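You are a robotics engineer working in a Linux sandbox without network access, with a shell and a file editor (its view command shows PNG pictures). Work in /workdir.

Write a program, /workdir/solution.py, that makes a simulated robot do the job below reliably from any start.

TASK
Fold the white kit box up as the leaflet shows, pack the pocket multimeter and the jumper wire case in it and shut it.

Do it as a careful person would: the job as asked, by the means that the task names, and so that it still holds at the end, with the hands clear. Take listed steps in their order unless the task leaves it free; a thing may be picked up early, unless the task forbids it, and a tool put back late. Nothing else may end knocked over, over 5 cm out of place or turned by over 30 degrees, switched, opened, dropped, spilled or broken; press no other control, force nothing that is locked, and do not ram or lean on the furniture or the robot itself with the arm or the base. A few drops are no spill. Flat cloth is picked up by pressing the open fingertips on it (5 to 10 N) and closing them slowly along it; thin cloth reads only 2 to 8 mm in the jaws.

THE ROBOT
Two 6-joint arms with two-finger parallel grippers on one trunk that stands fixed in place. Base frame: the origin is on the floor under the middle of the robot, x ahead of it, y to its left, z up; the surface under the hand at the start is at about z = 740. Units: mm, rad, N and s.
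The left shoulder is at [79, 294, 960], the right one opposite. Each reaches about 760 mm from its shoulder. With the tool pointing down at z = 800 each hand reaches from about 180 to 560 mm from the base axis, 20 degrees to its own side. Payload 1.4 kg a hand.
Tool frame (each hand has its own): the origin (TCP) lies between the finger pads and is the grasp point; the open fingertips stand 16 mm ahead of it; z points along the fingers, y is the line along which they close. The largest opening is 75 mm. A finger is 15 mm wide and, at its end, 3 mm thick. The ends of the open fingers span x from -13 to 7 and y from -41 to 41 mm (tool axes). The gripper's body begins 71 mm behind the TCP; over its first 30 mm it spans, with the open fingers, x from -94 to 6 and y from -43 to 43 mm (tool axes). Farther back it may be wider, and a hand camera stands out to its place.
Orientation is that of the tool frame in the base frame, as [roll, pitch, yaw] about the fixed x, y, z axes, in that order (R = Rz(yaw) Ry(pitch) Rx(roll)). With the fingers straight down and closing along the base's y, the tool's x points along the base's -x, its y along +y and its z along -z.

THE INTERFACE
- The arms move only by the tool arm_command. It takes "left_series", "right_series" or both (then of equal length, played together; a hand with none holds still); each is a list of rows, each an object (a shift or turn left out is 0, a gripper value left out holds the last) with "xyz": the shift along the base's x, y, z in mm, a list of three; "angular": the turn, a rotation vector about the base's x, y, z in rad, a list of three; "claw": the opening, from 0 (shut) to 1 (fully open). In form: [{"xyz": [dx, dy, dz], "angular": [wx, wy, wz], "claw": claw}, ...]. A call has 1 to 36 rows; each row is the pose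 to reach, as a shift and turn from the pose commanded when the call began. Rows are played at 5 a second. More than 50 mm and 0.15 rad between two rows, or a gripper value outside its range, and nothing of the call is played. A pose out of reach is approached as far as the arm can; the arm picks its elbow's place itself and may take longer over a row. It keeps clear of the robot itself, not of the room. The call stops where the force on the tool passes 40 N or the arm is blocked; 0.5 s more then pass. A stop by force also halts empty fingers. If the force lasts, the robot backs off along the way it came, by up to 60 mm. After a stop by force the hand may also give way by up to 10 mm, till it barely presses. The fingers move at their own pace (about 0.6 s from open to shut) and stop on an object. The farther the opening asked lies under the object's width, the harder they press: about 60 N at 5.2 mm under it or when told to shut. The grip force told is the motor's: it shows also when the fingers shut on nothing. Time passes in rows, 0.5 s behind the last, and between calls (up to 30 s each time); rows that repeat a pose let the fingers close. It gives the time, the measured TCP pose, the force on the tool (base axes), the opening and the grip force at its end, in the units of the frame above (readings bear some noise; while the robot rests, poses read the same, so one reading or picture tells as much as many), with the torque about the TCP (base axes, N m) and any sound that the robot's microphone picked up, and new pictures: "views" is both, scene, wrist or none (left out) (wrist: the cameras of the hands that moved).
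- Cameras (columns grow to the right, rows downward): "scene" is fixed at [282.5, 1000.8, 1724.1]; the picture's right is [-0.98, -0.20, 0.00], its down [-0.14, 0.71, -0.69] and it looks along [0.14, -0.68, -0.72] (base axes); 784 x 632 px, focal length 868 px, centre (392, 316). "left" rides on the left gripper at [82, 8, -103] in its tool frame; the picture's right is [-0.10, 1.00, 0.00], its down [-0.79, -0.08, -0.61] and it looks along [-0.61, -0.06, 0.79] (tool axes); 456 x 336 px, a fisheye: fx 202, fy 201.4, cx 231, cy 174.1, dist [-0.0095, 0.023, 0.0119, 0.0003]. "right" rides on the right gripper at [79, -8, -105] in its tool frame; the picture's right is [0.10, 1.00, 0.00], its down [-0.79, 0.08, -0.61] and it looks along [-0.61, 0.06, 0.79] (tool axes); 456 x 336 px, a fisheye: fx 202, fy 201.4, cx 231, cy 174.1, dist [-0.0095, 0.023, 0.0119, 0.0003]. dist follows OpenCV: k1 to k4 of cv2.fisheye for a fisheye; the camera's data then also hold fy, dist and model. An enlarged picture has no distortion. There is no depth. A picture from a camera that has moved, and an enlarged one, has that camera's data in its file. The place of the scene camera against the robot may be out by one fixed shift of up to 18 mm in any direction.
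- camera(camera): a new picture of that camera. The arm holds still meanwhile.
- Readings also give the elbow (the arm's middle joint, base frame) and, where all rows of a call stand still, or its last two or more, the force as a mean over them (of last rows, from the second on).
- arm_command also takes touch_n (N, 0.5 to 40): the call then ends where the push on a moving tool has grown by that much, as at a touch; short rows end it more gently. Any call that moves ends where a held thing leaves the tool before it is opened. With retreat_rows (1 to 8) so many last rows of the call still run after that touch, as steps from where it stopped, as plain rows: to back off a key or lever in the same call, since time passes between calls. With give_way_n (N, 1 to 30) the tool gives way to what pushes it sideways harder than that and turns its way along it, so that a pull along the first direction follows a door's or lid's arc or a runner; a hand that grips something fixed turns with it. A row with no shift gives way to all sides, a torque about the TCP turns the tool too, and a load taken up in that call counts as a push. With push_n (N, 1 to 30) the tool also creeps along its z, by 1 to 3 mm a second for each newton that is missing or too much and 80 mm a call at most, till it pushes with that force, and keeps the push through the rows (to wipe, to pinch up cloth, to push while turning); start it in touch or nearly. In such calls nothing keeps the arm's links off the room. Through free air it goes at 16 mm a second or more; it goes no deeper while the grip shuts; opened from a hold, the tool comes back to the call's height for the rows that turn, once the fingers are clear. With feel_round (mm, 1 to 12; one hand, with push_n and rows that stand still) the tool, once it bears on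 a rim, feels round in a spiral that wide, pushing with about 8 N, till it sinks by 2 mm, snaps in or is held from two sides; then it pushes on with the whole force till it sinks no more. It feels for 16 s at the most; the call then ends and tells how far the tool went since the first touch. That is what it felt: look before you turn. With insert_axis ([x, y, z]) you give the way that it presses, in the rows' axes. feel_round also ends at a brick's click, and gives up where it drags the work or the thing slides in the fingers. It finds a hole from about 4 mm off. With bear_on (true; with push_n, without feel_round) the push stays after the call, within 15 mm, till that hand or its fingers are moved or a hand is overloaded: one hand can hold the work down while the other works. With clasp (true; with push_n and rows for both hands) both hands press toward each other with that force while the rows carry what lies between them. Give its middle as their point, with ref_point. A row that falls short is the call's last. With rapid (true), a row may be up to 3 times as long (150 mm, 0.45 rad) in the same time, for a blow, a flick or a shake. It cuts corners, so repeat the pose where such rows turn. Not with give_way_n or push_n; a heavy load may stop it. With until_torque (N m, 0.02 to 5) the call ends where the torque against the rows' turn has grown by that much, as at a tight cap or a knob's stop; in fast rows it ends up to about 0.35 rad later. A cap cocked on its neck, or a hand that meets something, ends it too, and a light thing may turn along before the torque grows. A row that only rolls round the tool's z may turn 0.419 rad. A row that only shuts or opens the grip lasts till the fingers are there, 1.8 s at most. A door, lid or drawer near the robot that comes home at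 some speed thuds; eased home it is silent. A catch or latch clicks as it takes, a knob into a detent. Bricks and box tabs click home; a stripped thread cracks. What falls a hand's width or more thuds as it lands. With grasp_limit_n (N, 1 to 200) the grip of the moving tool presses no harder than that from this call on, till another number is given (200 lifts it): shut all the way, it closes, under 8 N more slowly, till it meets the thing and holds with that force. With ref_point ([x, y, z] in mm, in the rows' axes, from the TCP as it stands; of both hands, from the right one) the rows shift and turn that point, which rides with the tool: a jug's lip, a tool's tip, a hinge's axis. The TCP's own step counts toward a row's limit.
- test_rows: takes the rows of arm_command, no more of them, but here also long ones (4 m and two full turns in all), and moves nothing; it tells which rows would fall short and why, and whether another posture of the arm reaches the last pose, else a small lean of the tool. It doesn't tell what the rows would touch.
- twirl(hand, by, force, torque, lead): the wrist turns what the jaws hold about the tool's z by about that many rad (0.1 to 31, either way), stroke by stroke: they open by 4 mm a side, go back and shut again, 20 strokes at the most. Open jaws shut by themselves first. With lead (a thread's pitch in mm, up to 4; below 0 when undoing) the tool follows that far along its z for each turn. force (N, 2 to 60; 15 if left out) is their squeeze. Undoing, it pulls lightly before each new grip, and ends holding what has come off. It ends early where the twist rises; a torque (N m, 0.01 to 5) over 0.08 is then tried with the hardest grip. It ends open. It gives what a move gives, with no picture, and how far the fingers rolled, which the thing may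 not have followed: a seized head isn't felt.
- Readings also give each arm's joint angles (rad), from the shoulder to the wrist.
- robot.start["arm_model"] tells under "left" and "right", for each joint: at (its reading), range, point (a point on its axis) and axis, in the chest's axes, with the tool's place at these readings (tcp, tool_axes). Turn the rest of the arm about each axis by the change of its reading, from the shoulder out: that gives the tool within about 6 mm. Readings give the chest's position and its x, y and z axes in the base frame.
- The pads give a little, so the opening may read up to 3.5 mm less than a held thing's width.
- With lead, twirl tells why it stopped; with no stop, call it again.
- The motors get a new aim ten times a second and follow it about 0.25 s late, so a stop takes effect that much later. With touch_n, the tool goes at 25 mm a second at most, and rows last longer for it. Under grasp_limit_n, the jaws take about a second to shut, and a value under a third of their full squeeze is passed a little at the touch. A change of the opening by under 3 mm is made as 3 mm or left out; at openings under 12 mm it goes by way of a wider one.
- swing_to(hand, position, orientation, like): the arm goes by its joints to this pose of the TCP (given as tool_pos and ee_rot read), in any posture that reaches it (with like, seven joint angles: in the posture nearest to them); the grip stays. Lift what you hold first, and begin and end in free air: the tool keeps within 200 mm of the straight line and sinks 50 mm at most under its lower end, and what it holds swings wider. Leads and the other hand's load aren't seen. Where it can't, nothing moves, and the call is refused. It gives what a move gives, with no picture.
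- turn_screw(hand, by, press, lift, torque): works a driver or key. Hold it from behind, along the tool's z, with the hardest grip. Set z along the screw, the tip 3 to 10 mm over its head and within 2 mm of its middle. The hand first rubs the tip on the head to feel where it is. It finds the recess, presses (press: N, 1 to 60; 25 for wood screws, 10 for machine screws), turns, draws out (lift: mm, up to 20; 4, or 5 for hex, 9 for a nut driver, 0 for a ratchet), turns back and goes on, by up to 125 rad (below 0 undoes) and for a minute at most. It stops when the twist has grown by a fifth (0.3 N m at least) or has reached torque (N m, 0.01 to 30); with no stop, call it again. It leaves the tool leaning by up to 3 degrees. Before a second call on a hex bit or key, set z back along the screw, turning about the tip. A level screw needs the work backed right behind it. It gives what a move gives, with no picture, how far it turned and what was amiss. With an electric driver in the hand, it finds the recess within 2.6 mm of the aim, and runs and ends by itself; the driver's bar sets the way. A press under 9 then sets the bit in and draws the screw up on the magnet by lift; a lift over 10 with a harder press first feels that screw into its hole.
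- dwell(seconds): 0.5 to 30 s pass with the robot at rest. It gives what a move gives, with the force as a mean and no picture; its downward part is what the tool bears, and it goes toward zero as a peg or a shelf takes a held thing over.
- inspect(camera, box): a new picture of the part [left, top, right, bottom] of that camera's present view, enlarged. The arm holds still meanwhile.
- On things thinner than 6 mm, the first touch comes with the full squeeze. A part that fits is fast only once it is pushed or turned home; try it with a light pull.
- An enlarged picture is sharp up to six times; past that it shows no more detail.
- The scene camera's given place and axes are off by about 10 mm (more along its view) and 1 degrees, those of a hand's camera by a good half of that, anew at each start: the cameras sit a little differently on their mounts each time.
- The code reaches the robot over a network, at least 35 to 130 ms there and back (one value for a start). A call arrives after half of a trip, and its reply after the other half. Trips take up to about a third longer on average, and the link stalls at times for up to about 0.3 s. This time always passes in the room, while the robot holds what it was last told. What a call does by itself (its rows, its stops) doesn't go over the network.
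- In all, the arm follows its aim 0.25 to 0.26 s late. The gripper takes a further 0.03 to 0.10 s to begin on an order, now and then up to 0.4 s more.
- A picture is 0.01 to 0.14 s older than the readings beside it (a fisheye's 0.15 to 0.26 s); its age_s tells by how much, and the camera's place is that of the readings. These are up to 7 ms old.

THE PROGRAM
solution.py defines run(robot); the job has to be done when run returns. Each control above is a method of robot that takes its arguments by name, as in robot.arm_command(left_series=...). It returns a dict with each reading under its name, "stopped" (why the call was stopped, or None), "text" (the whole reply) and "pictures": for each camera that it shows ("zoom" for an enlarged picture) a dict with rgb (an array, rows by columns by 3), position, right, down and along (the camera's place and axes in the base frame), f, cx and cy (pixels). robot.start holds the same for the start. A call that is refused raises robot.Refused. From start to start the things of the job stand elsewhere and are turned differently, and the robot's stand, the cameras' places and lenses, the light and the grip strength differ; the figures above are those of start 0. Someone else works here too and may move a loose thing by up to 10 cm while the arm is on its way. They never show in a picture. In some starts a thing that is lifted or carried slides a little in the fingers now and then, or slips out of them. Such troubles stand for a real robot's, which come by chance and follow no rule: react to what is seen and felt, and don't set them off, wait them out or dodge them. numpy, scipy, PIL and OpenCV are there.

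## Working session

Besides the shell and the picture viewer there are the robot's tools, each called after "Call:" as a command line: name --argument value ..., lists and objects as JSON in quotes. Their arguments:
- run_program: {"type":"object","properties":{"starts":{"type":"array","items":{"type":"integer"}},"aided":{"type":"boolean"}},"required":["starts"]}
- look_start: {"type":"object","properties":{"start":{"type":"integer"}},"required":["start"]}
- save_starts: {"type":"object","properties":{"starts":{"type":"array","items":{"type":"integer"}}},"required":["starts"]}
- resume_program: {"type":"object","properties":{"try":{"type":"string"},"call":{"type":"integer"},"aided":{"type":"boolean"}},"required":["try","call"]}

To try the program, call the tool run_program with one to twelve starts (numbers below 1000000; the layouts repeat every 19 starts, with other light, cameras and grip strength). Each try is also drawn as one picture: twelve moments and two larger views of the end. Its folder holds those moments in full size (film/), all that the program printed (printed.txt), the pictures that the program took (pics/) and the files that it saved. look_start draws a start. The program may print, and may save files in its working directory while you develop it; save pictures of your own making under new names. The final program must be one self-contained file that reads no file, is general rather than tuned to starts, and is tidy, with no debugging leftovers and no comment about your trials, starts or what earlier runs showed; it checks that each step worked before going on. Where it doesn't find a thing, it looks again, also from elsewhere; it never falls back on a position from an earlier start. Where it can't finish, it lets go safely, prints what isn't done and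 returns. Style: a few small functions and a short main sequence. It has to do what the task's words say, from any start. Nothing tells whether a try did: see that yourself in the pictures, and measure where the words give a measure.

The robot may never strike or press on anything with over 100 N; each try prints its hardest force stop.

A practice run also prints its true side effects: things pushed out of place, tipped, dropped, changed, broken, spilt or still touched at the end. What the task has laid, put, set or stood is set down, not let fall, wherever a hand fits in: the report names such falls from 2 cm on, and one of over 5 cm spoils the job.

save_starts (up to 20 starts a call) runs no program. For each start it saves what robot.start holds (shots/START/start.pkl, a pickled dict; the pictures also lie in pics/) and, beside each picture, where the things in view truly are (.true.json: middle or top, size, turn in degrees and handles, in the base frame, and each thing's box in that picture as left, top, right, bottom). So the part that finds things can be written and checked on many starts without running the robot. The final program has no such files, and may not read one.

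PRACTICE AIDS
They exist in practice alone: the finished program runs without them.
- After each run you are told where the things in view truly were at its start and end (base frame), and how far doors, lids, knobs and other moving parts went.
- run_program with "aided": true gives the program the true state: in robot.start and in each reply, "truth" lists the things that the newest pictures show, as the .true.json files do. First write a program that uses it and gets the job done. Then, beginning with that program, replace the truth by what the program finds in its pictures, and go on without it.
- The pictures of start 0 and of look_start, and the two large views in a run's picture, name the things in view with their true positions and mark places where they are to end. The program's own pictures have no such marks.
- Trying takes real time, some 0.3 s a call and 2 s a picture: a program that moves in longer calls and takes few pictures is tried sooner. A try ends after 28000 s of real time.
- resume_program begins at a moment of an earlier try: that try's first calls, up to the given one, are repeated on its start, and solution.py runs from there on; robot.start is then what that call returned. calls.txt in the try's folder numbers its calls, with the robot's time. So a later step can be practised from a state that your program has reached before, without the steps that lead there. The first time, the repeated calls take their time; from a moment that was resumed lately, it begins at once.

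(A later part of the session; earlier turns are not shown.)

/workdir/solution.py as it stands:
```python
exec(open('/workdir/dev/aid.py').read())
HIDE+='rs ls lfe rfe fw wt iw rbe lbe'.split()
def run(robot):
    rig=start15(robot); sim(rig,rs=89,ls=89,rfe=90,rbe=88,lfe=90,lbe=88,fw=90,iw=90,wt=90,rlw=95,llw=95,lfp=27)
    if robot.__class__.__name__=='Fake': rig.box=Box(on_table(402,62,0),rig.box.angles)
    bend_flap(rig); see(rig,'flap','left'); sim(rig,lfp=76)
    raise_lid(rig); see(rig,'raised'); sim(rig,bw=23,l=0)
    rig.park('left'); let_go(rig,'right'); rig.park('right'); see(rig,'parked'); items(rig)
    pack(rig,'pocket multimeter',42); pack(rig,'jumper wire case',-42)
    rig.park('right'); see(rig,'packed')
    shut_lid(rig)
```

```bash
cd /workdir && cat src/a_geometry.py src/b_motion.py
```

```text
import itertools
import re
from typing import NamedTuple

import cv2
import numpy as np
from scipy.ndimage import map_coordinates
from scipy.optimize import least_squares
from scipy.spatial.distance import cdist
from scipy.spatial.transform import Rotation

X, Y, Z = np.eye(3)
TABLE = 740.0
HANDS = ('left', 'right')


class Failed(Exception):
    """A step did not work."""


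# ---------------------------------------------------------------- poses

def unit(v):
    return np.asarray(v, float) / np.linalg.norm(v)


def cross(a, b):
    return np.array([a[1] * b[2] - a[2] * b[1], a[2] * b[0] - a[0] * b[2], a[0] * b[1] - a[1] * b[0]])


def rotation(vector):
    return cv2.Rodrigues(np.asarray(vector, float))[0]


def rotvec(matrix):
    return Rotation.from_matrix(matrix).as_rotvec()


def pose(axes=np.eye(3), place=(0, 0, 0)):
    T = np.eye(4)
    T[:3, :3], T[:3, 3] = axes, place
    return T


def inverse(T):
    return pose(T[:3, :3].T, -T[:3, :3].T @ T[:3, 3])


def apply(T, points):
    return np.asarray(points, float) @ T[:3, :3].T + T[:3, 3]


def shift(*offset):
    return pose(place=offset)


def turn(axis, degrees, about=(0, 0, 0)):
    R = rotation(np.radians(degrees) * np.asarray(axis, float))
    return pose(R, about - R @ about)


def on_table(x, y, yaw):
    return shift(x, y, TABLE) @ turn(Z, yaw)


def heading(T):
    return np.degrees(np.arctan2(T[1, 0], T[0, 0]))


def blend(A, B, share):
    turned = rotation(rotvec(B[:3, :3] @ A[:3, :3].T) * share)
    return pose(turned @ A[:3, :3], A[:3, 3] + (B[:3, 3] - A[:3, 3]) * share)


def ray(degrees):
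    return np.array([np.cos(np.radians(degrees)), np.sin(np.radians(degrees)), 0])


# ---------------------------------------------------------------- the arms

SIDE = {'left': 1, 'right': -1}
UPPER_ARM, FOREARM, FOREARM_BEND, WRIST_LINK, HAND_LENGTH, HAND_OFFSET = 264.0, 252.2, 0.2402, 74.1, 166.0, 44.5
JOINT_RANGE = np.array([[-2.58, 3.01], [-1.53, 2.05], [0.45, 3.05], [-1.535, 1.535], [0.04, 3.10], [-2.05, 2.05]])
JOINT_STIFFNESS = np.array([70, 70, 70, 10, 10, 10]) * 1e3  # N mm per rad
TIP = np.array([-1.5, 0, 16])  # between the fingertips, in the tool frame
WIDEST = 75.0
FIRM = 55  # a limit on the squeeze that lets the gripper use its whole strength, in N


def shoulder(hand):
    return np.array([60, 300 * SIDE[hand], 960.0])


def joints_for(hand, T):
    """Joint angles for a tool pose. The elbow is stretched, and so out of its range, where the pose is too far."""
    x, z = T[:3, 0], T[:3, 2]
    wrist = T[:3, 3] - HAND_LENGTH * z - HAND_OFFSET * x - shoulder(hand)
    outward = unit(wrist * (1, 1, 0))
    across = cross(Z, outward)
    link = unit(z - (z @ across) * across)
    fore = wrist - WRIST_LINK * link
    reach, height = fore @ outward - 20, fore[2]
    cosine = (reach ** 2 + height ** 2 - UPPER_ARM ** 2 - FOREARM ** 2) / (2 * UPPER_ARM * FOREARM)
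    elbow = np.arccos(np.clip(cosine, -1, 1))
    lift = np.arctan2(reach, height) - np.arctan2(FOREARM * np.sin(elbow), UPPER_ARM + FOREARM * np.cos(elbow))
    pitch = np.arctan2(link @ outward, link[2]) % (2 * np.pi)
    x0 = cross(across, link)
    return np.array([-SIDE[hand] * np.arctan2(outward[1], outward[0]), lift, elbow + FOREARM_BEND,
                     pitch - lift - elbow - FOREARM_BEND, np.pi / 2 + SIDE[hand] * np.arcsin(z @ across),
                     -SIDE[hand] * np.arctan2(x @ cross(z, x0), x @ x0)])


def chain(hand, q):
    """The tool pose at these joint angles, with the joints' axes and a point on each."""
    side = SIDE[hand]
    outward = np.array([np.cos(q[0]), -side * np.sin(q[0]), 0])
    across = cross(Z, outward)
    upper, fore, link = (outward * np.sin(a) + Z * np.cos(a) for a in (q[1], q[1] + q[2] - FOREARM_BEND, q[1:4].sum()))
    points = shoulder(hand) + np.cumsum(
        [0 * Z, 20 * outward, UPPER_ARM * upper, FOREARM * fore, WRIST_LINK * link, 0 * Z], 0)
    z = link * np.sin(q[4]) - side * across * np.cos(q[4])
    x0 = cross(across, link)
    x = x0 * np.cos(q[5]) - side * cross(z, x0) * np.sin(q[5])
    T = pose(np.array([x, cross(z, x), z]).T, points[5] + HAND_LENGTH * z + HAND_OFFSET * x)
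    return T, np.array([-side * Z, across, across, across, -side * x0, -side * z]), points


FINGER_BALLS = np.array([(x, radius, z, radius) for z, radius, xs in (
    (14.4, 1.6, (-7, -1.5, 4)), (6, 2.6, (-11, -4, 3)), (-3, 3.6, (-16, -7, 2.5)), (-14, 4.8, (-23, -11, 1)),
    (-27, 6.2, (-32, -16, 0)), (-42, 8, (-50, -25, -2)), (-58, 11, (-85, -65, -45, -25, -4))) for x in xs])
HAND_BALLS = np.array([(x, y, -80, 10) for x in (-85, -58, -31, -4) for y in (-34, 0, 34)]
                      + [(-44.5, 0, z, 31) for z in (-112, -140, -170)] + [(-82, 0, -100, 15), (92, 0, -115, 20)]
                      + [(x, 0, -115, 10) for x in (0, 25, 50)])
FINGERTIP_BALLS = 24  # so many of the first balls are the part of the fingers that works on things
GRIPPER_BALLS = 2 * len(FINGER_BALLS) + len(HAND_BALLS)


def arm_fingers(width):
    finger = FINGER_BALLS + (0, width / 2, 0, 0)
    return np.hstack([finger, finger * (1, -1, 1, 1)]).reshape(-1, 4)


def arm_balls(hand, q, width):
    """The arm as balls (x, y, z, radius), from the fingertips to the shoulder."""
    T, axes, points = chain(hand, q)
    balls = np.vstack([arm_fingers(width), HAND_BALLS])
    balls[:, :3] = apply(T, balls[:, :3])
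    motor = SIDE[hand] * axes[4]
    links = [(*points[4] + 42 * motor, 33), (*points[4] + 65 * motor, 33),
             (*(points[3] + points[4]) / 2 + 38 * motor, 30), (*points[3], 40), (*points[2], 50)]
    links += [(*points[3] + (points[2] - points[3]) * s, 36) for s in (0.16, 0.32, 0.48, 0.64, 0.8)]
    links += [(*points[2] + (points[1] - points[2]) * s, 38) for s in (0.2, 0.4, 0.6)]
    return np.vstack([balls, links])


class Block(NamedTuple):
    name: str
    frame: np.ndarray
    low: tuple
    high: tuple

    def gaps(self, balls):
        local = (balls[:, :3] - self.frame[:3, 3]) @ self.frame[:3, :3]
        beyond = np.maximum(self.low - local, local - self.high)
        return np.linalg.norm(np.maximum(beyond, 0), axis=1) + np.minimum(beyond.max(1), 0) - balls[:, 3]


STAND = (Block('beam', pose(), (-110, -430, 790), (140, 430, 880)), Block('pole', pose(), (-90, -40, 0), (-10, 40, 1800)))
TABLE_TOP = Block('table', pose(), (0, -2000, 0), (2000, 2000, TABLE))


# ---------------------------------------------------------------- the box
# Its frame lies under the middle of the base: y points to the lid, x to the right side.

CARD = 3.0
CREASE_MOMENT = 130  # what it takes to fold a long crease, in N mm


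def mirrored(outline):
    return [(-x, y) for x, y in outline[::-1]]


def symmetric(half):
    return half + mirrored(half)


class Panel(NamedTuple):
    parent: str
    axis: tuple
    pivot: tuple
    outline: list


SIDE_WALL = [(96.6, -78.2), (143.5, -78.2), (143.5, 78.2), (96.6, 78.2)]
FRONT_EAR = [(98.8, -78.2), (98.8, -137.1), (131.0, -137.1), (141.4, -116.5), (141.4, -78.2)]
BACK_EAR = [(99.5, 78.2), (141.5, 78.2), (141.5, 112.7), (131.2, 132.4), (99.5, 132.4)]
WING = [(91.8, 134.8), (98.3, 136), (106.7, 141.2), (113.6, 149), (122.4, 163.3), (129.9, 178.5), (129.9, 259.9),
        (91.8, 275.3)]
SLOT = [(34.7, -76.8), (70.9, -76.8), (70.9, -72.5), (34.7, -72.5)]
PANELS = {
    'base': Panel(None, None, None, symmetric([(96.6, -81.6), (96.6, 81.6)])),
    'right side': Panel('base', -Y, (96.6, 0), SIDE_WALL),
    'left side': Panel('base', Y, (-96.6, 0), mirrored(SIDE_WALL)),
    'right front ear': Panel('right side', -X, (96.6, -78.2), FRONT_EAR),
    'left front ear': Panel('left side', -X, (-96.6, -78.2), mirrored(FRONT_EAR)),
    'right back ear': Panel('right side', X, (96.6, 78.2), BACK_EAR),
    'left back ear': Panel('left side', X, (-96.6, 78.2), mirrored(BACK_EAR)),
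    'front wall': Panel('base', -X, (0, -81.6), symmetric([(97, -128.5), (97, -81.6)])),
    'wall top': Panel('front wall', -X, (0, -128.5), symmetric([(93, -135.3), (93, -128.5)])),
    'inner wall': Panel('wall top', -X, (0, -135.3), symmetric(
        [(35.5, -179), (37, -182), (69, -182), (70.5, -179), (89.7, -179), (92.8, -135.3)])),
    'back wall': Panel('base', X, (0, 81.6), symmetric([(96.4, 81.6), (96.4, 128.7)])),
    'lid': Panel('back wall', X, (0, 128.7), symmetric([(92.5, 128.7), (92.5, 281.7)])),
    'right lid wing': Panel('lid', -Y, (91.8, 281.7), WING),
    'left lid wing': Panel('lid', Y, (-91.8, 281.7), mirrored(WING)),
    'lid flap': Panel('lid', X, (0, 281.7), symmetric([(86.5, 281.7), (75, 320)])),
}


class Box:
    """Where the box lies and how far each crease is folded, in degrees."""

    def __init__(self, frame, angles=None):
        self.frame = frame
        self.angles = {**dict.fromkeys(list(PANELS)[1:], 0.0), **(angles or {})}
        self.frames = {'base': frame}
        for name, angle in self.angles.items():
            panel = PANELS[name]
            self.frames[name] = self.frames[panel.parent] @ turn(panel.axis, angle, np.r_[panel.pivot, CARD / 2])

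    def folded(self, angles):
        return Box(self.frame, {**self.angles, **angles})

    def crease(self, name):
        """A crease's frame: x runs out along the unfolded panel, y is the way it folds, z is its axis."""
        panel = PANELS[name]
        return self.frames[panel.parent] @ pose(np.array([cross(Z, panel.axis), Z, panel.axis]).T,
                                                (*panel.pivot, CARD / 2))

    def blocks(self, moving=()):
        """The panels as obstacles, but for the moving ones and what hangs on them."""
        left_out, blocks = set(moving), []
        for name, panel in PANELS.items():
            if name in left_out or panel.parent in left_out:
                left_out.add(name)
            else:
                blocks.append(Block(name, self.frames[name], (*np.min(panel.outline, 0), 0),
                                    (*np.max(panel.outline, 0), CARD)))
        return blocks


# ---------------------------------------------------------------- moving

class Step(NamedTuple):
    """Where a hand is truly to be, how wide open, and with what force it is to push there."""
    pose: np.ndarray
    width: float
    force: np.ndarray = np.zeros(3)
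    at: np.ndarray = TIP

    def moved(self, offset):
        return self._replace(pose=shift(*offset) @ self.pose)

    def lifted(self, height):
        return Step(shift(0, 0, height) @ self.pose, self.width, at=self.at)

    def back(self, distance):
        return Step(self.pose @ shift(0, 0, -distance), self.width)

    def toward(self, other, share):
        return Step(blend(self.pose, other.pose, share),
                    *(a + (b - a) * share for a, b in zip(self[1:], other[1:])))


def other(hand):
    return HANDS[hand == 'left']


def parked(hand):
    return Step(chain(hand, np.array([-0.6, 0.0, 1.55, 1.3, np.pi / 2, 0]))[0], WIDEST)


def stride(A, B, pace):
    """How many rows it takes from one pose to the next at so many mm a row."""
    angle = np.linalg.norm(rotvec(B[:3, :3] @ A[:3, :3].T))
    return max(np.linalg.norm(B[:3, 3] - A[:3, 3]), 310 * angle) / pace


def apart(bulk, other_bulk):
    """The room between two arms, the lesser of that in their true and in their commanded postures."""
    pairs = zip(*(b[:, :, FINGERTIP_BALLS:].reshape(2, -1, 4) for b in (bulk, other_bulk)))
    return min((cdist(a[:, :3], b[:, :3]) - a[:, 3:] - b[:, 3]).min() for a, b in pairs) - 8


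class Arm:
    def __init__(self, hand, reply):
        self.hand = hand
        self.offsets = np.zeros(6)  # true joint angles less those read
        self.trim = np.zeros(6)  # what is added to the command against the joints' friction
        self.read(reply)
        self.command = self.reading
        self.step = Step(self.reading, WIDEST)

    def read(self, reply):
        turned = Rotation.from_euler('xyz', reply[self.hand + '_ee_rot']).as_matrix()
        self.reading = pose(turned, reply[self.hand + '_tool_pos'])
        self.width = reply[self.hand + '_gripper_width']

    @property
    def pose(self):
        return chain(self.hand, joints_for(self.hand, self.reading) + self.offsets)[0]

    def aim(self, step):
        """The joint angles to command so that the soft arm rests at the step's pose under the step's force."""
        q = joints_for(self.hand, step.pose)
        T, axes, points = chain(self.hand, q)
        torques = np.cross(axes, apply(T, step.at) - points) @ step.force
        return q - self.offsets + torques / JOINT_STIFFNESS

    def command_for(self, step):
        return chain(self.hand, self.aim(step) + self.trim)[0]

    def postures(self, steps):
        """The joint angles at the steps: as they truly will be, and as they are commanded."""
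        return np.array([[joints_for(self.hand, step.pose) for step in steps], [self.aim(step) for step in steps]])

    def bulk(self, steps, postures=None, width=None):
        return np.array([[arm_balls(self.hand, q, width or step.width) for q, step in zip(angles, steps)]
                         for angles in (self.postures(steps) if postures is None else postures)])


class Rig:
    """The robot's two arms and what they must keep clear of."""

    def __init__(self, robot):
        self.robot = robot
        self.arms = {hand: Arm(hand, robot.start) for hand in HANDS}
        self.box = None
        self.things = {}

    def note(self, reply):
        for arm in self.arms.values():
            arm.read(reply)
        self.reply = reply
        for l in reply['text'].split('\n'):
            if not re.match('left|right|chest|time|stop', l): debug('TEXT', l[:150])
        return reply

    def wait(self, seconds):
        self.note(self.robot.dwell(seconds=seconds))

    def play(self, hand, steps, pace=10, rest=0, squeeze=None):
        """Lead a hand through the steps at so many mm a row. Returns what a stop has left of them."""
        arm, rows = self.arms[hand], []
        last, command = arm.step, arm.command
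        for step in steps:
            count = int(max(stride(last.pose, step.pose, pace), stride(command, arm.command_for(step), pace))) + 1
            for i in range(count):
                between = last.toward(step, (i + 1) / count)
                aim = arm.command_for(between)
                parts = int(stride(command, aim, 45)) + 1
                rows += [(blend(command, aim, (k + 1) / parts), between) for k in range(parts)]
                command = aim
            last = step
        rows += rows[-1:] * rest
        options = {'grasp_limit_n': squeeze} if squeeze else {}
        for first in range(0, len(rows), 36):
            part = rows[first:first + 36]
            series = [{'xyz': (T[:3, 3] - arm.command[:3, 3]).tolist(),
                       'angular': rotvec(T[:3, :3] @ arm.command[:3, :3].T).tolist(),
                       'claw': float(np.clip(step.width / WIDEST, 0, 1))} for T, step in part]
            reply = self.note(self.robot.arm_command(**{hand + '_series': series}, **options))
            arm.command, arm.step = part[-1]
            if reply['stopped'] or 'out of reach' in reply['text']:
                debug('STOP', (reply['stopped'] or '')[:200], [l for l in reply['text'].split('\n') if 'reach' in l])
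                row = re.search(r'row (\d+)', reply['stopped'] or '')
                left = [step for _, step in rows[first + (min(int(row[1]), len(part)) - 1 if row else 0):]]
                arm.command, arm.step = arm.reading, Step(arm.pose, left[0].width)
                return left
        return []

    def move(self, hand, steps, **options):
        """As play, but it takes the way up again after a jolt."""
        for _ in range(3):
            steps = self.play(hand, steps, **options)
            if not steps:
                return
        raise Failed(f'the {hand} hand is held up')

    def settle(self, hand, within=1.0):
        """Lead the command on till the hand has truly come to its step."""
        arm = self.arms[hand]
        for _ in range(3):
            if stride(arm.pose, arm.step.pose, within) < 1:
                break
            arm.trim = np.clip(arm.trim + joints_for(hand, arm.step.pose) - joints_for(hand, arm.pose), -0.15, 0.15)
            self.move(hand, [arm.step], pace=20, rest=1)

    def grip(self, hand, width, squeeze=FIRM):
        self.move(hand, [self.arms[hand].step._replace(width=width)], rest=2, squeeze=squeeze)
        return self.arms[hand].width

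    def clearance(self, hand, steps, box=None, moving=(), working=True, mate=None, but=()):
        """The least room, in mm, that the arm has at these steps from its joints' ends and from all around."""
        arm, rest = self.arms[hand], self.arms[other(hand)]
        postures = arm.postures(steps)
        angles = postures.reshape(-1, 6)
        room = {'joints': 150 * np.minimum(angles - JOINT_RANGE[:, 0], JOINT_RANGE[:, 1] - angles).min()}
        room['strain'] = 400 * (0.26 - np.abs(postures[1] + arm.offsets - postures[0]).max())
        if min(room.values()) > -10:
            both = arm.bulk(steps, postures)
            room['arm'] = apart(both, rest.bulk([rest.step]) if mate is None else mate)
            wide = arm.bulk(steps, postures, WIDEST).reshape(-1, 4)
            room['stand'] = min(block.gaps(wide).min() - 20 for block in STAND)
            bulk = both[0, :, FINGERTIP_BALLS if working else 0:].reshape(-1, 4)
            for block in [TABLE_TOP] + (box or self.box).blocks(moving):
                room[block.name] = 2 * block.gaps(bulk).min()
            for name, block in self.things.items():
                if name not in but:
                    room[name] = block.gaps(both[0].reshape(-1, 4)).min() - 8
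        self.tightest = min(room, key=room.get)
        return room[self.tightest]

    def alone(self, hand, steps, **options):
        """The clearance with the other arm parked."""
        return self.clearance(hand, steps, mate=self.arms[other(hand)].bulk([parked(other(hand))]), **options)

    def travel(self, hand, goal, but=()):
        """Bring a hand to a step through free air, by the lowest way that has room enough."""
        start, self.arms[hand].trim = self.arms[hand].step._replace(force=np.zeros(3)), np.zeros(6)
        ends = min(self.clearance(hand, [start, goal], working=False, but=but), 16)
        home = joints_for(hand, parked(hand).pose)
        ways = []
        for lift, homeward in itertools.product((0, 50, 100, 150), (0, 0.3, 0.6, 1)):
            a, b = (joints_for(hand, step.moved(lift * Z).pose) for step in (start, goal))
            middle = (a + b) / 2 * (1 - homeward) + home * homeward
            arc = [a + (middle - a) * s for s in np.arange(6) / 6] + [middle + (b - middle) * s for s in np.arange(7) / 6]
            way = [Step(chain(hand, q)[0], goal.width) for q in arc]
            way = [start.moved(lift / 2 * Z)] + way + [goal.moved(lift / 2 * Z), goal]
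            ways.append((lift + 200 * homeward, way))
        best = None
        for _, way in sorted(ways, key=lambda w: w[0]):
            room = self.clearance(hand, way, working=False, but=but)
            if best is None or room > best[0]:
                best = room, way, self.tightest
            if room > ends - 2:
                break
        if best[0] < 5: debug('travel', hand, best[0], best[2])
        self.move(hand, thinned([start] + best[1], 40), pace=42)

    def park(self, hand):
        if stride(self.arms[hand].step.pose, parked(hand).pose, 10) > 1:
            self.travel(hand, parked(hand))


def thinned(steps, pace):
    """The steps after the first, without those that lie less than a row apart."""
    kept = steps[:1]
    for step, following in zip(steps[1:], steps[2:]):
        if stride(kept[-1].pose, following.pose, pace) > 1:
            kept.append(step)
    return kept[1:] + steps[-1:]


def best_of(what, options, room_of):
    """The option that leaves the most room, less what it costs. Options are pairs of cost and choice."""
    best = (-np.inf, None, None)
    for cost, option in sorted(options, key=lambda pair: pair[0]):
        if 20 - cost <= best[0]:
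            break
        room = room_of(option)
        merit = np.interp(room, (-100, -2, 0, 6, 20), (-2000, -1000, -30, 6, 20)) - cost
        if merit > best[0]:
            best = merit, room, option
    debug('plan', what, describe(best[2]), room_of(best[2]), RIG[0].tightest)
    if best[1] < -2:
        raise Failed(f'no room to {what}')
    return best[2]
```

```bash
cd /workdir && cat src/d_folding.py
```

```text
# ---------------------------------------------------------------- folding

class Grasp(NamedTuple):
    """A way to come at a panel: with which hand, where along its crease, slanted how far and which way round."""
    hand: str
    along: float
    skew: float
    flip: int

    def step(self, crease, point, lean, width, finger=0, force=np.zeros(3)):
        """The fingers parallel to a panel folded by lean, with a fingertip (1 inner, -1 outer, 0 both) at the point."""
        out, slant = ray(lean), ray(self.skew)
        z = -out * slant[0] + Z * slant[1]
        x = self.flip * (out * slant[1] + Z * slant[0])
        axes = np.array([x, cross(z, x), z]).T
        tip = np.array([np.interp(x @ out, (-0.1, 0.1), (5, -8)) if abs(self.skew) < 45 else -1.5, finger * width / 2 * (axes[:, 1] @ ray(lean + 90)), 16])
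        return Step(crease @ pose(axes, point + self.along * Z - axes @ tip), width, force, tip)

    def astride(self, crease, angle, radius, width, force=np.zeros(3)):
        return self.step(crease, radius * ray(angle), angle, width, force=force)


def grasps(hands, alongs, skews, cheap_skew=8):
    middle = np.mean(alongs)
    return [(skew / cheap_skew + abs(along - middle) / 30, Grasp(hand, along, sign * skew, -sign))
            for hand in hands for along in alongs for skew in skews for sign in (1, -1)]


def pointing(azimuth, tilt, roll):
    """Tool axes: the fingers point down, with the wrist tilted toward the azimuth."""
    return (turn(ray(azimuth + 90), tilt) @ turn(Z, azimuth + roll) @ turn(Y, 180))[:3, :3]


def touching(axes, point, toward, width=0, force=0):
    """The step in which the shut fingertips, coming along `toward`, touch a face at the point and push on it."""
    corners = np.array([(x, y, 16) for x in (-8, 5) for y in (-3, 3)])
    reach = corners @ axes.T @ toward
    tip = corners[reach > reach.max() - 1].mean(0)
    return Step(pose(axes, point - axes @ tip), width, force * toward, tip)


def holds(rig, hand, force=14):
    """Ways for a hand to press the base down, leaning out of the other hand's way."""
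    away = heading(rig.box.frame) + 90 * SIDE[hand]
    return [((45 - tilt) / 5 + abs(swing) / 15 + abs(abs(roll) - 90) / 15 + abs(x) / 30 + abs(y - 50) / 30,
             touching(pointing(away + swing, tilt, roll), apply(rig.box.frame, (x, y, CARD)), -Z, force=force))
            for swing in (0, -30, 30) for tilt in (45, 35, 25) for roll in (90, -90, 55, -55, 125, -125)
            for x in (0, -45, 45) for y in ((50,) if hand == 'left' else (-25, 0, 25, 50))]


def hold(rig, hand, work, box=None):
    """A hand presses the base down where it leaves room for the other hand's steps."""
    arm, mate = rig.arms[hand], rig.arms[other(hand)].bulk(work)
    if arm.step.force.any() and rig.clearance(hand, [arm.step], box, mate=mate) > 4:
        return
    step = best_of('hold the box', holds(rig, hand), lambda s: min(
        rig.clearance(hand, [s], box, mate=mate), rig.alone(hand, [s, s.lifted(60)])))
    let_go(rig, hand)
    if rig.clearance(hand, [step, step.lifted(60)]) < 20:
        rig.park(other(hand))
    rig.travel(hand, step.lifted(60))
    rig.move(hand, [step.lifted(10)], pace=20, squeeze=FIRM)
    rig.move(hand, [step.lifted(-4)], pace=4)
    rig.move(hand, [step], pace=16)


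def let_go(rig, hand):
    step = rig.arms[hand].step
    if step.force.any():
        rig.move(hand, [step.lifted(0)], pace=20)
        if rig.arms[hand].width > step.width + 1:
            rig.grip(hand, 36)
        rig.move(hand, [rig.arms[hand].step.lifted(60)], pace=20)


def nip(rig, name, depth, alongs, hands=HANDS, gap=6, inset=20, force=24, squeeze=12, tweak=0):
    """Raise a flat panel's edge off the table: one finger pins the card inside the crease, the other lifts the edge.

    A first small lift leaves the edge a little up, so that the second gets a good hold of it."""
    crease, width = rig.box.crease(name), min(depth + gap + inset, WIDEST - 1)
    pin, level = np.array([depth + gap - width, CARD / 2, 0]), 90 - np.degrees(CARD / width) + tweak

    def steps(grasp):
        down = grasp.step(crease, pin, level - 1, width, 1)
        pressed = down._replace(force=-force * Z, at=down.at * (1, 0.65, 1))
        rocked = [grasp.step(crease, pin, level + lean, width - gap * min(lean + 1, 3) / 3 - lean / 4, 1, -force * Z)
                  for lean in (0, 2, 5, 14, 23)]
        return [down.lifted(50), down.lifted(8), down.lifted(-5), pressed], rocked

    grasp = best_of('raise the ' + name, grasps(hands, alongs, (0, 12, 24), 2), lambda g: (
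        rig.alone if len(hands) > 1 else rig.clearance)(g.hand, sum(steps(g), [])[::2]))
    hand, arm = grasp.hand, rig.arms[grasp.hand]
    (above, near, touching, pressing), rocked = steps(grasp)

    def tell(tag):
        T = inverse(crease) @ arm.pose
        a, b = sorted((apply(T, (5, s * arm.width / 2, 16)) for s in (1, -1)), key=lambda p: p[0])
        debug(' ', tag, f'in {a[0]:.1f},{a[1]:.1f} out {b[0]:.1f},{b[1]:.1f} lean {np.degrees(np.arctan2(-T[1, 2], -T[0, 2])):.1f} w{arm.width} F{rig.reply[hand + "_contact_force"][2]:.0f} g{rig.reply[hand + "_gripper_force"]:.0f}')

    def lift(steps, seconds):
        shut = [step._replace(width=0) for step in steps]
        rig.play(hand, shut[:3], pace=4, squeeze=squeeze)
        if arm.width > depth - 12:
            rig.play(hand, shut[3:], pace=12, rest=5 * seconds)
        tell('rocked')
        held = arm.width > depth - 12
        rig.play(hand, [arm.step._replace(width=min(arm.width + 10, WIDEST))], rest=1)
        return held

    if len(hands) > 1:
        rig.park(other(hand))
    rig.travel(hand, above)
    for _ in range(4):
        rig.move(hand, [near], pace=20, rest=1, squeeze=FIRM)
        rig.settle(hand)
        rig.move(hand, [touching], pace=4)
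        for count in (4, 5, 5, 5):
            rig.move(hand, [pressing._replace(width=min(arm.width + 3, width))], pace=14)
            tell('press')
            held = lift(rocked[:count], 2)
            if not held:
                break
        rig.move(hand, [arm.step.lifted(0), arm.step.lifted(45)], pace=20)
        arm.trim *= 0
        if held:
            return
        rig.move(hand, [above], pace=20)
    raise Failed(f'the {name} will not come off the table')


def pinching(grasp, crease, depth, now, lean=84):
    """Steps that take a raised edge between the jaws: the outer pad carries it up while they close."""
    bite = min(depth * ray(now)[1] - 2, 15)
    ready = grasp.step(crease, depth * ray(now) - bite * ray(lean) + 9 * X, lean, 56, -1)
    closing, inward = [], -crease[:3, 0]
    for width in (32, 20, 11, 3):
        angle = max(now, lean - np.degrees(np.arctan2(width - 3, bite)))
        step = grasp.step(crease, depth * ray(angle) - bite * ray(lean) - ray(lean + 90), lean, width, -1)
        closing.append(step._replace(width=0, force=(2 * inward - 2 * Z) * (width > 11)))
    return [ready.back(55), ready.back(8), ready, ready.moved(11 * inward)._replace(force=2 * inward)], closing, depth - bite


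def pinch(rig, hand, opened, closing):
    rig.travel(hand, opened[0])
    rig.move(hand, opened[1:2], pace=20)
    rig.move(hand, opened[2:3], pace=4)
    rig.settle(hand, 1.5)
    rig.move(hand, opened[3:], pace=6)
    rig.move(hand, closing[:1], pace=50, rest=7, squeeze=14)
    rig.move(hand, closing[1:], pace=4)
    rig.arms[hand].trim *= 0
    held = rig.grip(hand, 0)
    peek(rig, 'gripped', hand, hand)
    return 1 < held < 7


def swinging(grasp, crease, start, end, radius, moment=0):
    return [grasp.astride(crease, angle, radius, 0, moment / radius * crease[:3, :3] @ ray(angle + 90))
            for angle in np.linspace(start, end, 2 + int(abs(end - start) / 10))]


def bend(rig, name, depth, alongs, hands=HANDS, peak=153, force=27, seconds=7):
    """Take a raised panel between the jaws and crease it far enough over that it springs back to about upright."""
    crease, now = rig.box.crease(name), rig.box.angles[name]

    def steps(grasp):
        opened, closing, radius = pinching(grasp, crease, depth, now)

        def pressing(angle, lean, width, push, radius=depth - 11):
            force = moment / radius * ray(angle + 90) * (angle > 120) - push * ray(84)
            return grasp.step(crease, radius * ray(angle) + CARD / 2 * ray(angle - 90), lean, width, -1, crease[:3, :3] @ force)

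        moment = CREASE_MOMENT * (len(hands) == 1)
        over = swinging(grasp, crease, 85, 124, radius, moment)
        lean = min(108, 90 + np.degrees(((depth - 11) * ray(peak)[1] - 2) / 22))
        down = [pressing(141, 118, 12, force - 8), pressing((141 + peak) / 2, lean + 6, 19, force - 4),
                pressing(peak, lean, 22, force)]
        back = [pressing(140, 108, 26, 0), pressing(115, 100, 30, 0), pressing(80, 92, 34, 0)]
        return opened, closing, over, down, back + [back[-1].back(50)]

    grasp = best_of('bend the ' + name, grasps(hands, alongs, (0, 15, 25, 35)), lambda g: rig.alone(
        g.hand, sum(steps(g), [])[::2], moving=[name]))
    hand, (opened, closing, over, down, back) = grasp.hand, steps(grasp)
    if len(hands) > 1:
        rig.park(other(hand))
    else:
        hold(rig, other(hand), opened + over[::2] + down)
    if not pinch(rig, hand, opened, closing):
        rig.move(hand, [rig.arms[hand].step.back(50)], pace=20)
        return False
    rig.move(hand, over, pace=20)
    rig.settle(hand, 4)
    peek(rig, 'settled', hand, hand)
    rig.move(hand, down[:1], pace=8)
    peek(rig, 'in', hand, hand)
    rig.settle(hand, 3)
    peek(rig, 'settled', hand, hand)
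    rig.move(hand, down[1:], pace=10)
    rig.wait(seconds)
    peek(rig, 'peak', hand, hand)
    rig.arms[hand].trim *= 0
    rig.move(hand, back, pace=14)
    return True


def bend_flap(rig, peak=129):
    """Crease the flap so that it rests short of square, to spring against the front wall and hold the lid shut."""
    crease, now = rig.box.crease('lid flap'), rig.box.angles['lid flap']

    def steps(grasp):
        opened, closing, radius = pinching(grasp, crease, 38.3, now)
        back = swinging(grasp, crease, peak, 0.62 * peak, radius)
        loose = back[-1]._replace(width=30)
        return opened, closing, swinging(grasp, crease, 85, peak, radius), back, [loose, loose.back(50)]

    opened, closing, over, back, leaving = steps(best_of('bend the flap', grasps(['left'], (-30, 0, 30), (0, 15, 25)), lambda g: rig.alone(
        'left', sum(steps(g), [])[::2], moving=['lid flap'])))
    hold(rig, 'right', opened + over)
    pinch(rig, 'left', opened, closing)
    rig.move('left', over, pace=20)
    rig.settle('left', 3)
    rig.wait(7)
    peek(rig, 'peak', 'left', 'left')
    rig.arms['left'].trim *= 0
    rig.move('left', back, pace=20)
    rig.move('left', leaving[:1], rest=2)
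    rig.move('left', leaving[1:], pace=20)


def twisting(grasp, crease, now, start, peak, radius):
    """Steps that take a panel between the jaws from the end of its crease, and roll it round that."""
    opened = grasp.step(crease, radius * ray(now), start, 44)
    over = swinging(grasp, crease, start, peak, radius)
    back = swinging(grasp, crease, peak, 0.58 * peak, radius)
    loose = back[-1]._replace(width=24)
    return [opened.back(35), opened], over, back, [loose, loose.back(35)]


def twist(rig, hand, name, options, steps, moving):
    holder = other(hand)
    stands = [rig.arms[holder].bulk([step]) for _, step in holds(rig, holder) if rig.alone(holder, [step]) > 6]

    def room(choice):
        work = sum(steps(choice), [])[::2]
        own, bulk = rig.alone(hand, work, moving=moving), rig.arms[hand].bulk(work)
        return own if own < -2 else min(own, max(apart(bulk, stand) for stand in stands))

    coming, over, back, leaving = steps(best_of('fold the ' + name, options, room))
    hold(rig, holder, coming + over[::2] + leaving)
    rig.travel(hand, coming[0])
    rig.move(hand, coming[1:], pace=15)
    rig.move(hand, over[:1], pace=5, rest=3, squeeze=FIRM)
    peek(rig, 'gripped', hand)
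    rig.move(hand, over[1:], pace=25)
    rig.wait(6)
    peek(rig, 'peak', hand)
    rig.move(hand, back, pace=25)
    rig.move(hand, leaving[:1], rest=2)
    rig.move(hand, leaving[1:], pace=20)


def fold_ear(rig, hand, name):
    side, now = PANELS[name].parent, rig.box.angles[name]
    up = np.sign(rig.box.crease(name)[2, 2])
    crease = rig.box.folded({side: 87}).crease(name)

    def steps(choice):
        grasp, ahead, peak = choice
        return twisting(grasp, crease, now, now + ahead, peak, 39)

    options = [(abs(slant) / 5 + ahead / 4 + (peak < 150) * 20 + (150 - peak) / 4,
                (Grasp(hand, 27 * up, -up * (90 + slant), flip), ahead, peak))
               for slant in (0, -8, -15, 8) for flip in (1, -1) for ahead in (0, 20, 40, 55) for peak in (150, 135, 120, 90)
               if peak > 1.7 * now + 10]
    twist(rig, hand, name, options, steps, [side])


def carry(rig, name, goal, hands=HANDS):
    """Take the box by a standing wall and slide it to the goal."""
    angle = rig.box.angles[name]
    way = [Box(blend(rig.box.frame, goal, share), rig.box.angles) for share in np.linspace(0, 1, 5)]

    def steps(grasp):
        return [grasp.astride(box.crease(name), angle, 25, 0) for box in way]

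    def room(grasp):
        first, *_, last = steps(grasp)
        return min(rig.alone(grasp.hand, [step._replace(width=44), step.back(50)], box=box, moving=[name])
                   for step, box in ((first, way[0]), (last, way[-1])))

    grasp = best_of('move the box', grasps(hands, (-35, 0, 35), (0, 15, 25, 35)), room)
    hand, (first, *rest) = grasp.hand, steps(grasp)
    rig.park(other(hand))
    rig.travel(hand, first._replace(width=44).back(50))
    rig.move(hand, [first._replace(width=44)], pace=15)
    rig.grip(hand, 0)
    rig.move(hand, rest, pace=12, rest=1)
    rig.grip(hand, 30)
    rig.move(hand, [rig.arms[hand].step.back(50)], pace=20)
    rig.box = way[-1]


def rolled(box, wall, top):
    """The box with its front wall at one angle, and another shared by the two creases at that wall's top."""
    return box.folded({'front wall': wall, 'wall top': top / 2, 'inner wall': top / 2})


def raise_front(rig):
    """Take the inner wall by its edge and draw the front wall up against the ears."""
    box, crease = rig.box, rig.box.crease('wall top')
    edge = apply(inverse(crease) @ box.frames['inner wall'], (0, -179, CARD / 2))
    now, depth = np.degrees(np.arctan2(edge[1], edge[0])), np.hypot(*edge[:2])

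    def steps(grasp):
        opened, closing, radius = pinching(grasp, crease, depth, now)

        def at(wall, top, force):
            return grasp.astride(rolled(box, wall, top).crease('inner wall'), top / 2, radius - 3, 0, force)

        up = [at(wall, 82 - wall * 0.8, wall / 25 * box.frame[:3, :3] @ (0, ray(wall)[1], ray(wall)[0]))
              for wall in np.linspace(0, 88, 8)]
        return opened, closing, up, [at(70, 14, 0 * Z), at(54, 14, 0 * Z)]

    grasp = best_of('raise the front wall', grasps(['right'], (-15, 0, 15), (0, 15, 25)), lambda g: rig.clearance(
        'right', sum(steps(g), [])[::2], moving=['front wall']))
    opened, closing, up, back = steps(grasp)
    pinch(rig, 'right', opened, closing)
    rig.move('right', up, pace=12)
    rig.wait(6)
    peek(rig, 'peak', 'right')
    rig.move('right', back, pace=12)
    rig.grip('right', 30)
    rig.move('right', [rig.arms['right'].step.back(50)], pace=20)


def roll_over(rig):
    """One finger rolls the inner wall over the ears, the other backs the front wall; then they squeeze both."""
    box, crease = rig.box, rig.box.crease('front wall')
    wall, top = box.angles['front wall'], box.angles['wall top'] + box.angles['inner wall']

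    def steps(grasp):
        def at(inward, height, width, lean=90, push=(0, 0)):
            return grasp.step(crease, np.array([-inward, height, 0]), lean, width, 1, crease[:3, :3] @ (-push[0], -push[1], 0))

        def behind(wall, off, lean):
            inner = inverse(crease) @ rolled(box, wall, top).crease('inner wall')
            outward, height, _ = apply(inner, (28, -off, 0))
            return at(-outward, height, 56, lean)

        near = behind(wall, 20, 75)
        over = [behind(wall, 5, 75), behind(70, 3, 85), behind(90, 0, 90)]
        over += [at(28, 63, 56, push=(1, 4)), at(30, 48, 56, push=(1, 6)), at(29, 36, 48, push=(0, 7))]
        down = [at(24, 26, 28, push=(0, 7)), at(16, 12, 19, push=(0, 5)), at(8, 8, 11, push=(0, 2))]
        return [near.back(60), near], over, [step._replace(width=0) for step in down]

    def room(grasp):
        way = sum(steps(grasp), [])
        return min(rig.clearance('right', way[:-1], moving=['front wall']),
                   max(rig.clearance('left', [s], rolled(box, 90, 180), mate=rig.arms['right'].bulk(way[-1:])) for _, s in props(rig)[::5]))

    grasp = best_of('roll the wall over', grasps(['right'], (-45, 0, 45), (0, 12, 24), 3), room)
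    coming, over, squeezing = steps(grasp)
    rig.travel('right', coming[0])
    rig.move('right', coming[1:], pace=20)
    rig.move('right', over, pace=10)
    peek(rig, 'over', 'right')
    rig.move('right', squeezing[:1], pace=10, rest=3, squeeze=10)
    peek(rig, 'light', 'right')
    rig.move('right', squeezing[1:], pace=6, rest=6, squeeze=FIRM)
    peek(rig, 'down', 'right')
    rig.move('right', [squeezing[-1]._replace(force=-15 * Z)], pace=14)
    peek(rig, 'squeezed', 'right')
    rig.box = rolled(box, 90, 180)
    save(rig, 'squeezed')


def props(rig, opening=14):
    """Ways for the left hand to stand one fingertip on the base, with the other against the inner wall."""
    options = []
    for swing, tilt, roll, x in itertools.product((0, -20, 20), (45, 55, 35), (90, -90), (0, -45, 45)):
        axes = pointing(heading(rig.box.frame) + 90 + swing, tilt, roll)
        corners = np.array([(a, b * (opening / 2 + 3), 16) for a in (-8, 5) for b in (-1, 1)])
        local = corners @ axes.T @ rig.box.frame[:3, :3]
        lowest = corners[np.argsort(local[:, 2])[:2]].mean(0)
        place = apply(rig.box.frame, (x, -73.3 - local[:, 1].min(), CARD - local[:, 2].min()))
        options.append((abs(swing) / 5 + abs(tilt - 45) / 3, Step(pose(axes, place), opening, -20 * Z, lowest)))
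    return options


def prop(rig):
    inward = rig.box.frame[:3, 1]
    step = best_of('prop the inner wall', props(rig), lambda s: rig.clearance('left', [s, s.lifted(8).moved(30 * inward)]))
    held = rig.arms['left'].step
    rig.move('left', [held.lifted(0), held.lifted(25)], pace=20)
    rig.travel('left', step.lifted(25).moved(50 * inward))
    rig.move('left', [step.lifted(6).moved(12 * inward)], pace=15)
    rig.move('left', [step.lifted(4)._replace(force=-3 * inward)], pace=4)
    peek(rig, 'against', 'left')
    rig.move('left', [step._replace(force=-3 * inward - 3 * Z)], pace=4)
    rig.move('left', [step._replace(force=-3 * inward + step.force)], pace=16)
    peek(rig, 'propped', 'left')


def press_home(rig):
    """Press on the front wall's top till its tabs click into the base."""
    loose = rig.arms['right'].step.lifted(0)._replace(width=40)
    rig.move('right', [loose], rest=2, squeeze=FIRM)
    peek(rig, 'loose', 'right')
    rig.move('right', [loose.lifted(75)], pace=20)
    yaw = heading(rig.box.frame)
    options = [(tilt / 3 + abs(x) / 30 + abs(abs(roll) - 90) / 10,
                Step(pose(axes, apply(rig.box.frame, (x, -76, 53)) - axes @ TIP), 0, -28 * Z))
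               for tilt, azimuth in ((0, 0), (15, -45), (15, -135), (25, 180), (25, 0)) for roll in (90, -90, 55, -55, 125, -125) for x in (0, -45, 45)
               for axes in [(turn(ray(yaw + azimuth + 90), tilt) @ turn(Z, yaw + roll) @ turn(Y, 180))[:3, :3]]]
    step = best_of('press the wall home', options, lambda s: rig.clearance('right', [s, s.lifted(30)]))
    rig.travel('right', step.lifted(30))
    rig.move('right', [step.lifted(8)], pace=10)
    peek(rig, 'above', 'right')
    rig.move('right', [step._replace(force=-3 * Z)], pace=4)
    rig.move('right', [step._replace(force=-22 * Z)], pace=14)
    peek(rig, f'press', 'right')
    for w in (18, 22, 26):
        rig.move('left', [rig.arms['left'].step._replace(width=w)], rest=3)
        peek(rig, f'push', 'left')
    rig.move('right', [step._replace(force=-30 * Z)], pace=14)
    peek(rig, f'press', 'right')
    let_go(rig, 'right')


def raise_lid(rig):
    """Take the lid by a wing and draw the back wall up against the ears."""
    box = rig.box

    def steps(choice):
        name, grasp = choice

        def at(wall, lid, force=0):
            raised = box.folded({'back wall': wall, 'lid': lid})
            return grasp.astride(raised.crease(name), box.angles[name], 25, 0, force * raised.frames['lid'][:3, 2])

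        up = [at(wall, wall / 12, wall / 90) for wall in np.linspace(0, 64, 9)]
        opened, loose = up[0]._replace(width=40), at(38, 0)._replace(width=30)
        return [opened.back(50), opened], up, [at(50, 0), at(38, 0)], [loose, loose.back(45)]

    options = [(abs(skew - 35) / 8, (name, Grasp('left', side * along, side * skew, flip)))
               for name, side in (('right lid wing', 1), ('left lid wing', -1))
               for along in (40, 60) for skew in (30, 38, 46) for flip in (1, -1)]
    coming, up, back, leaving = steps(best_of('raise the lid', options, lambda c: rig.alone(
        'left', sum(steps(c), [])[::2], moving=['back wall'])))
    hold(rig, 'right', up, box.folded({'back wall': 70, 'lid': 6}))
    rig.travel('left', coming[0])
    rig.move('left', coming[1:], pace=12)
    rig.grip('left', 0)
    peek(rig, 'gripped', 'left')
    rig.move('left', up, pace=20)
    rig.wait(6)
    peek(rig, 'peak', 'left')
    rig.move('left', back, pace=20)
    rig.move('left', leaving[:1], rest=2)
    rig.move('left', leaving[1:], pace=20)
```

```bash
cd /workdir && cat src/e_packing.py dev/fake.py fk.py go.sh at.sh
```

```text
# ---------------------------------------------------------------- packing and shutting

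def taking(frame, flip, tilt, height=4):
    """The step in which the open jaws stand astride a thing's width, tilted along its length."""
    axes = (frame @ turn(X, tilt) @ turn(Z, 90 * flip) @ turn(Y, 180))[:3, :3]
    return Step(pose(axes, apply(frame, (0, 0, height + abs(tilt) / 8)) - axes @ TIP), WIDEST)


def pack(rig, name, slot):
    thing = rig.things[name]
    width = 2 * thing.high[0]

    def steps(choice):
        flip, tilt, turned = choice
        return taking(thing.frame, flip, tilt), taking(rig.box.frame @ shift(slot, 12, CARD) @ turn(Z, turned), flip, tilt)

    def room(choice):
        take, put = steps(choice)
        return rig.clearance('right', [take, take.lifted(90), put.lifted(90), put._replace(width=width + 10)], but=[name])

    options = [(abs(tilt) / 2, (flip, tilt, turned)) for flip in (1, -1) for tilt in (0, 15, -15, 30, -30) for turned in (0, 180)]
    take, put = steps(best_of('pack the ' + name, options, room))
    rig.travel('right', take.lifted(60))
    rig.move('right', [take.lifted(28)], pace=20, squeeze=FIRM)
    rig.settle('right', 1.5)
    rig.move('right', [take], pace=8)
    debug('held', rig.grip('right', 0, 30), rig.reply['right_contact_force'])
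    rig.arms['right'].trim *= 0
    take, put = take._replace(width=0), put._replace(width=0)
    rig.move('right', [take.lifted(90)], pace=20)
    del rig.things[name]
    a, b = (joints_for('right', step.lifted(90).pose) for step in (take, put))
    rig.move('right', [Step(chain('right', a + (b - a) * s)[0], 0) for s in np.linspace(0, 1, 8)], pace=25)
    rig.move('right', [put.lifted(12)], pace=15)
    rig.settle('right', 1.5)
    peek(rig, 'over', 'right')
    rig.move('right', [put.lifted(-2)._replace(force=-2 * Z)], pace=4)
    peek(rig, 'down', 'right')
    rig.grip('right', width + 10)
    rig.move('right', [put._replace(width=width + 10).lifted(90)], pace=20)


def pushing(box, axes, wall, lid, radius=125, force=0 * Z):
    """The step in which a finger's back bears on the lid from behind."""
    frame = box.folded({'back wall': wall, 'lid': lid}).frames['lid']
    if wall + lid >= 90:
        return touching(axes, apply(frame, (0, 128.7 + radius, 0)), frame[:3, 2])._replace(force=force)
    corner = apply(frame, (0, 283, 0))
    return touching(axes, corner - (153 - radius) * Z + 3 * box.frame[:3, 1], -box.frame[:3, 1])._replace(force=force)


def horns(box, depth=8):
    """Ways for the shut fingers to lie over the front wall's inner edge, as a ramp for the flap."""
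    options = []
    for tilt, roll, x in itertools.product((30, 35), (90, -90), (0, -25, 25)):
        axes = pointing(heading(box.frame) - 90, tilt, roll)
        under = np.array([-1.5, -np.sign(axes[2, 1]) * (3.2 + depth * 0.22), 16 - depth])
        options.append((tilt - 30 + abs(x) / 8, Step(pose(axes, apply(box.frame, (x, -73.9, 51.5)) - axes @ under), 0)))
    return options


def shut_lid(rig):
    box = rig.box
    wall, lid = box.angles['back wall'], box.angles['lid']
    ahead = -box.frame[:3, 1]

    def steps(choice):
        roll, lean = choice

        def at(wall, lid):
            share = np.clip((wall + lid - 100) / 50, 0, 1)
            return pushing(box, pointing(heading(box.frame) + 90, lean * share, roll), wall, lid, 125 - 20 * share)

        first = at(wall, lid).moved(-22 * ahead)
        up = [at(angle, lid) for angle in np.linspace(wall, 90, 5)]
        return [first.lifted(50), first], up + [at(90, angle) for angle in np.linspace(lid, 68, 8)], [at(90, 78), at(90, 90)]

    def room(choice):
        coming, over, down = steps(choice[0])
        mate = rig.arms['right'].bulk([choice[1], choice[1].back(40)])
        return min(rig.clearance('left', (coming + over)[::2] + down, moving=['back wall'], mate=mate),
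                   rig.alone('right', [choice[1], choice[1].back(40)]))

    options = [(cost + abs(lean - 25) / 3, ((roll, lean), horn)) for cost, horn in horns(box) for lean in (25, 35) for roll in (90, -90)]
    choice, horn = best_of('shut the lid', options, room)
    coming, over, down = steps(choice)
    rig.travel('right', horn.moved(30 * Z - 6 * ahead))
    rig.move('right', [horn.moved(-6 * ahead)], pace=8, squeeze=FIRM)
    rig.settle('right')
    rig.move('right', [horn._replace(force=-2 * Z)], pace=3)
    peek(rig, 'horn', 'right')
    rig.travel('left', coming[0])
    rig.move('left', coming[1:], pace=15, squeeze=FIRM)
    rig.move('left', over, pace=12)
    peek(rig, 'over', 'left')
    for force in (2, 5, 8, 12):
        rig.move('left', [down[0]._replace(force=force * (ahead / 4 - Z))], pace=8, rest=2)
        peek(rig, f'press {force}', 'left')
    peek(rig, 'horn', 'right')
    rig.move('left', [down[1]._replace(force=8 * (ahead / 3 - Z))], pace=8)
    rig.move('right', [horn.back(40)], pace=5)
    peek(rig, 'out', 'left')
    rig.park('right')
    rig.move('left', [down[1]._replace(force=12 * (ahead / 3 - Z))], pace=8)
    rig.wait(6)
    peek(rig, 'pressed', 'left')
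    rig.move('left', [down[1]], pace=10)
    rig.move('left', [down[1].lifted(12)], pace=4)
    peek(rig, 'off', 'left')
    rig.move('left', [down[1].lifted(90)], pace=10)
    rig.park('left')
    peek(rig, 'off', 'left')
    rig.wait(20)
    peek(rig, 'later', 'left')
# offline stand-in for the robot: follows commands exactly
exec(open('/workdir/dev/aid.py').read())
class Fake:
    def __init__(s,n=15):
        s.start=pickle.load(open(f'/workdir/shots/{n}/start.pkl','rb')); s.r=dict(s.start); s.n=n; s.rows=0; s.calls=0
        s.r['truth']=json.load(open(f'/workdir/shots/{n}/pics/000_scene.true.json'))['things']
    def arm_command(s,**k):
        s.calls+=1
        for h in HANDS:
            if h+'_series' in k:
                r=k[h+'_series'][-1]; s.rows+=len(k[h+'_series'])
                s.r[h+'_tool_pos']=np.array(s.r[h+'_tool_pos'])+r['xyz']
                s.r[h+'_ee_rot']=(Rotation.from_rotvec(r['angular'])*Rotation.from_euler('xyz',s.r[h+'_ee_rot'])).as_euler('xyz')
                s.r[h+'_gripper_width']=max(2,r['claw']*75)
        return s.r
    def dwell(s,**k): return s.r
    def camera(s,**k): return s.r
exec(open('/workdir/dev/fake.py').read())
import time
src=open('/workdir/solution.py').read().split('\n',1)[1]; exec(src)
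def save(*a): pass
_see=see
def peek(*a,**k): pass
def see(rig,tag='',cam=None):
    if rig.box is None: rig.box=true_box(rig.robot.camera())
robot=Fake(); t=time.time(); run(robot); print(robot.calls,robot.rows,time.time()-t)
#!/bin/bash
d=$(ls -d /workdir/runs/* | tail -1); echo $d; grep -v "^  \(press\|eased\|rocked\|again\)" $d/printed.txt | cut -c1-${2:-190} | head -${1:-60}; grep -B1 -A0 dwell $d/calls.txt | tail -0
#!/bin/bash
# at.sh TIME : the calls of the last run near that time
d=$(ls -d /workdir/runs/* | tail -1); echo $d; awk -v t=$1 '$2>t-0.35 && $2<t+0.35 && $4!="camera"' $d/calls.txt
```

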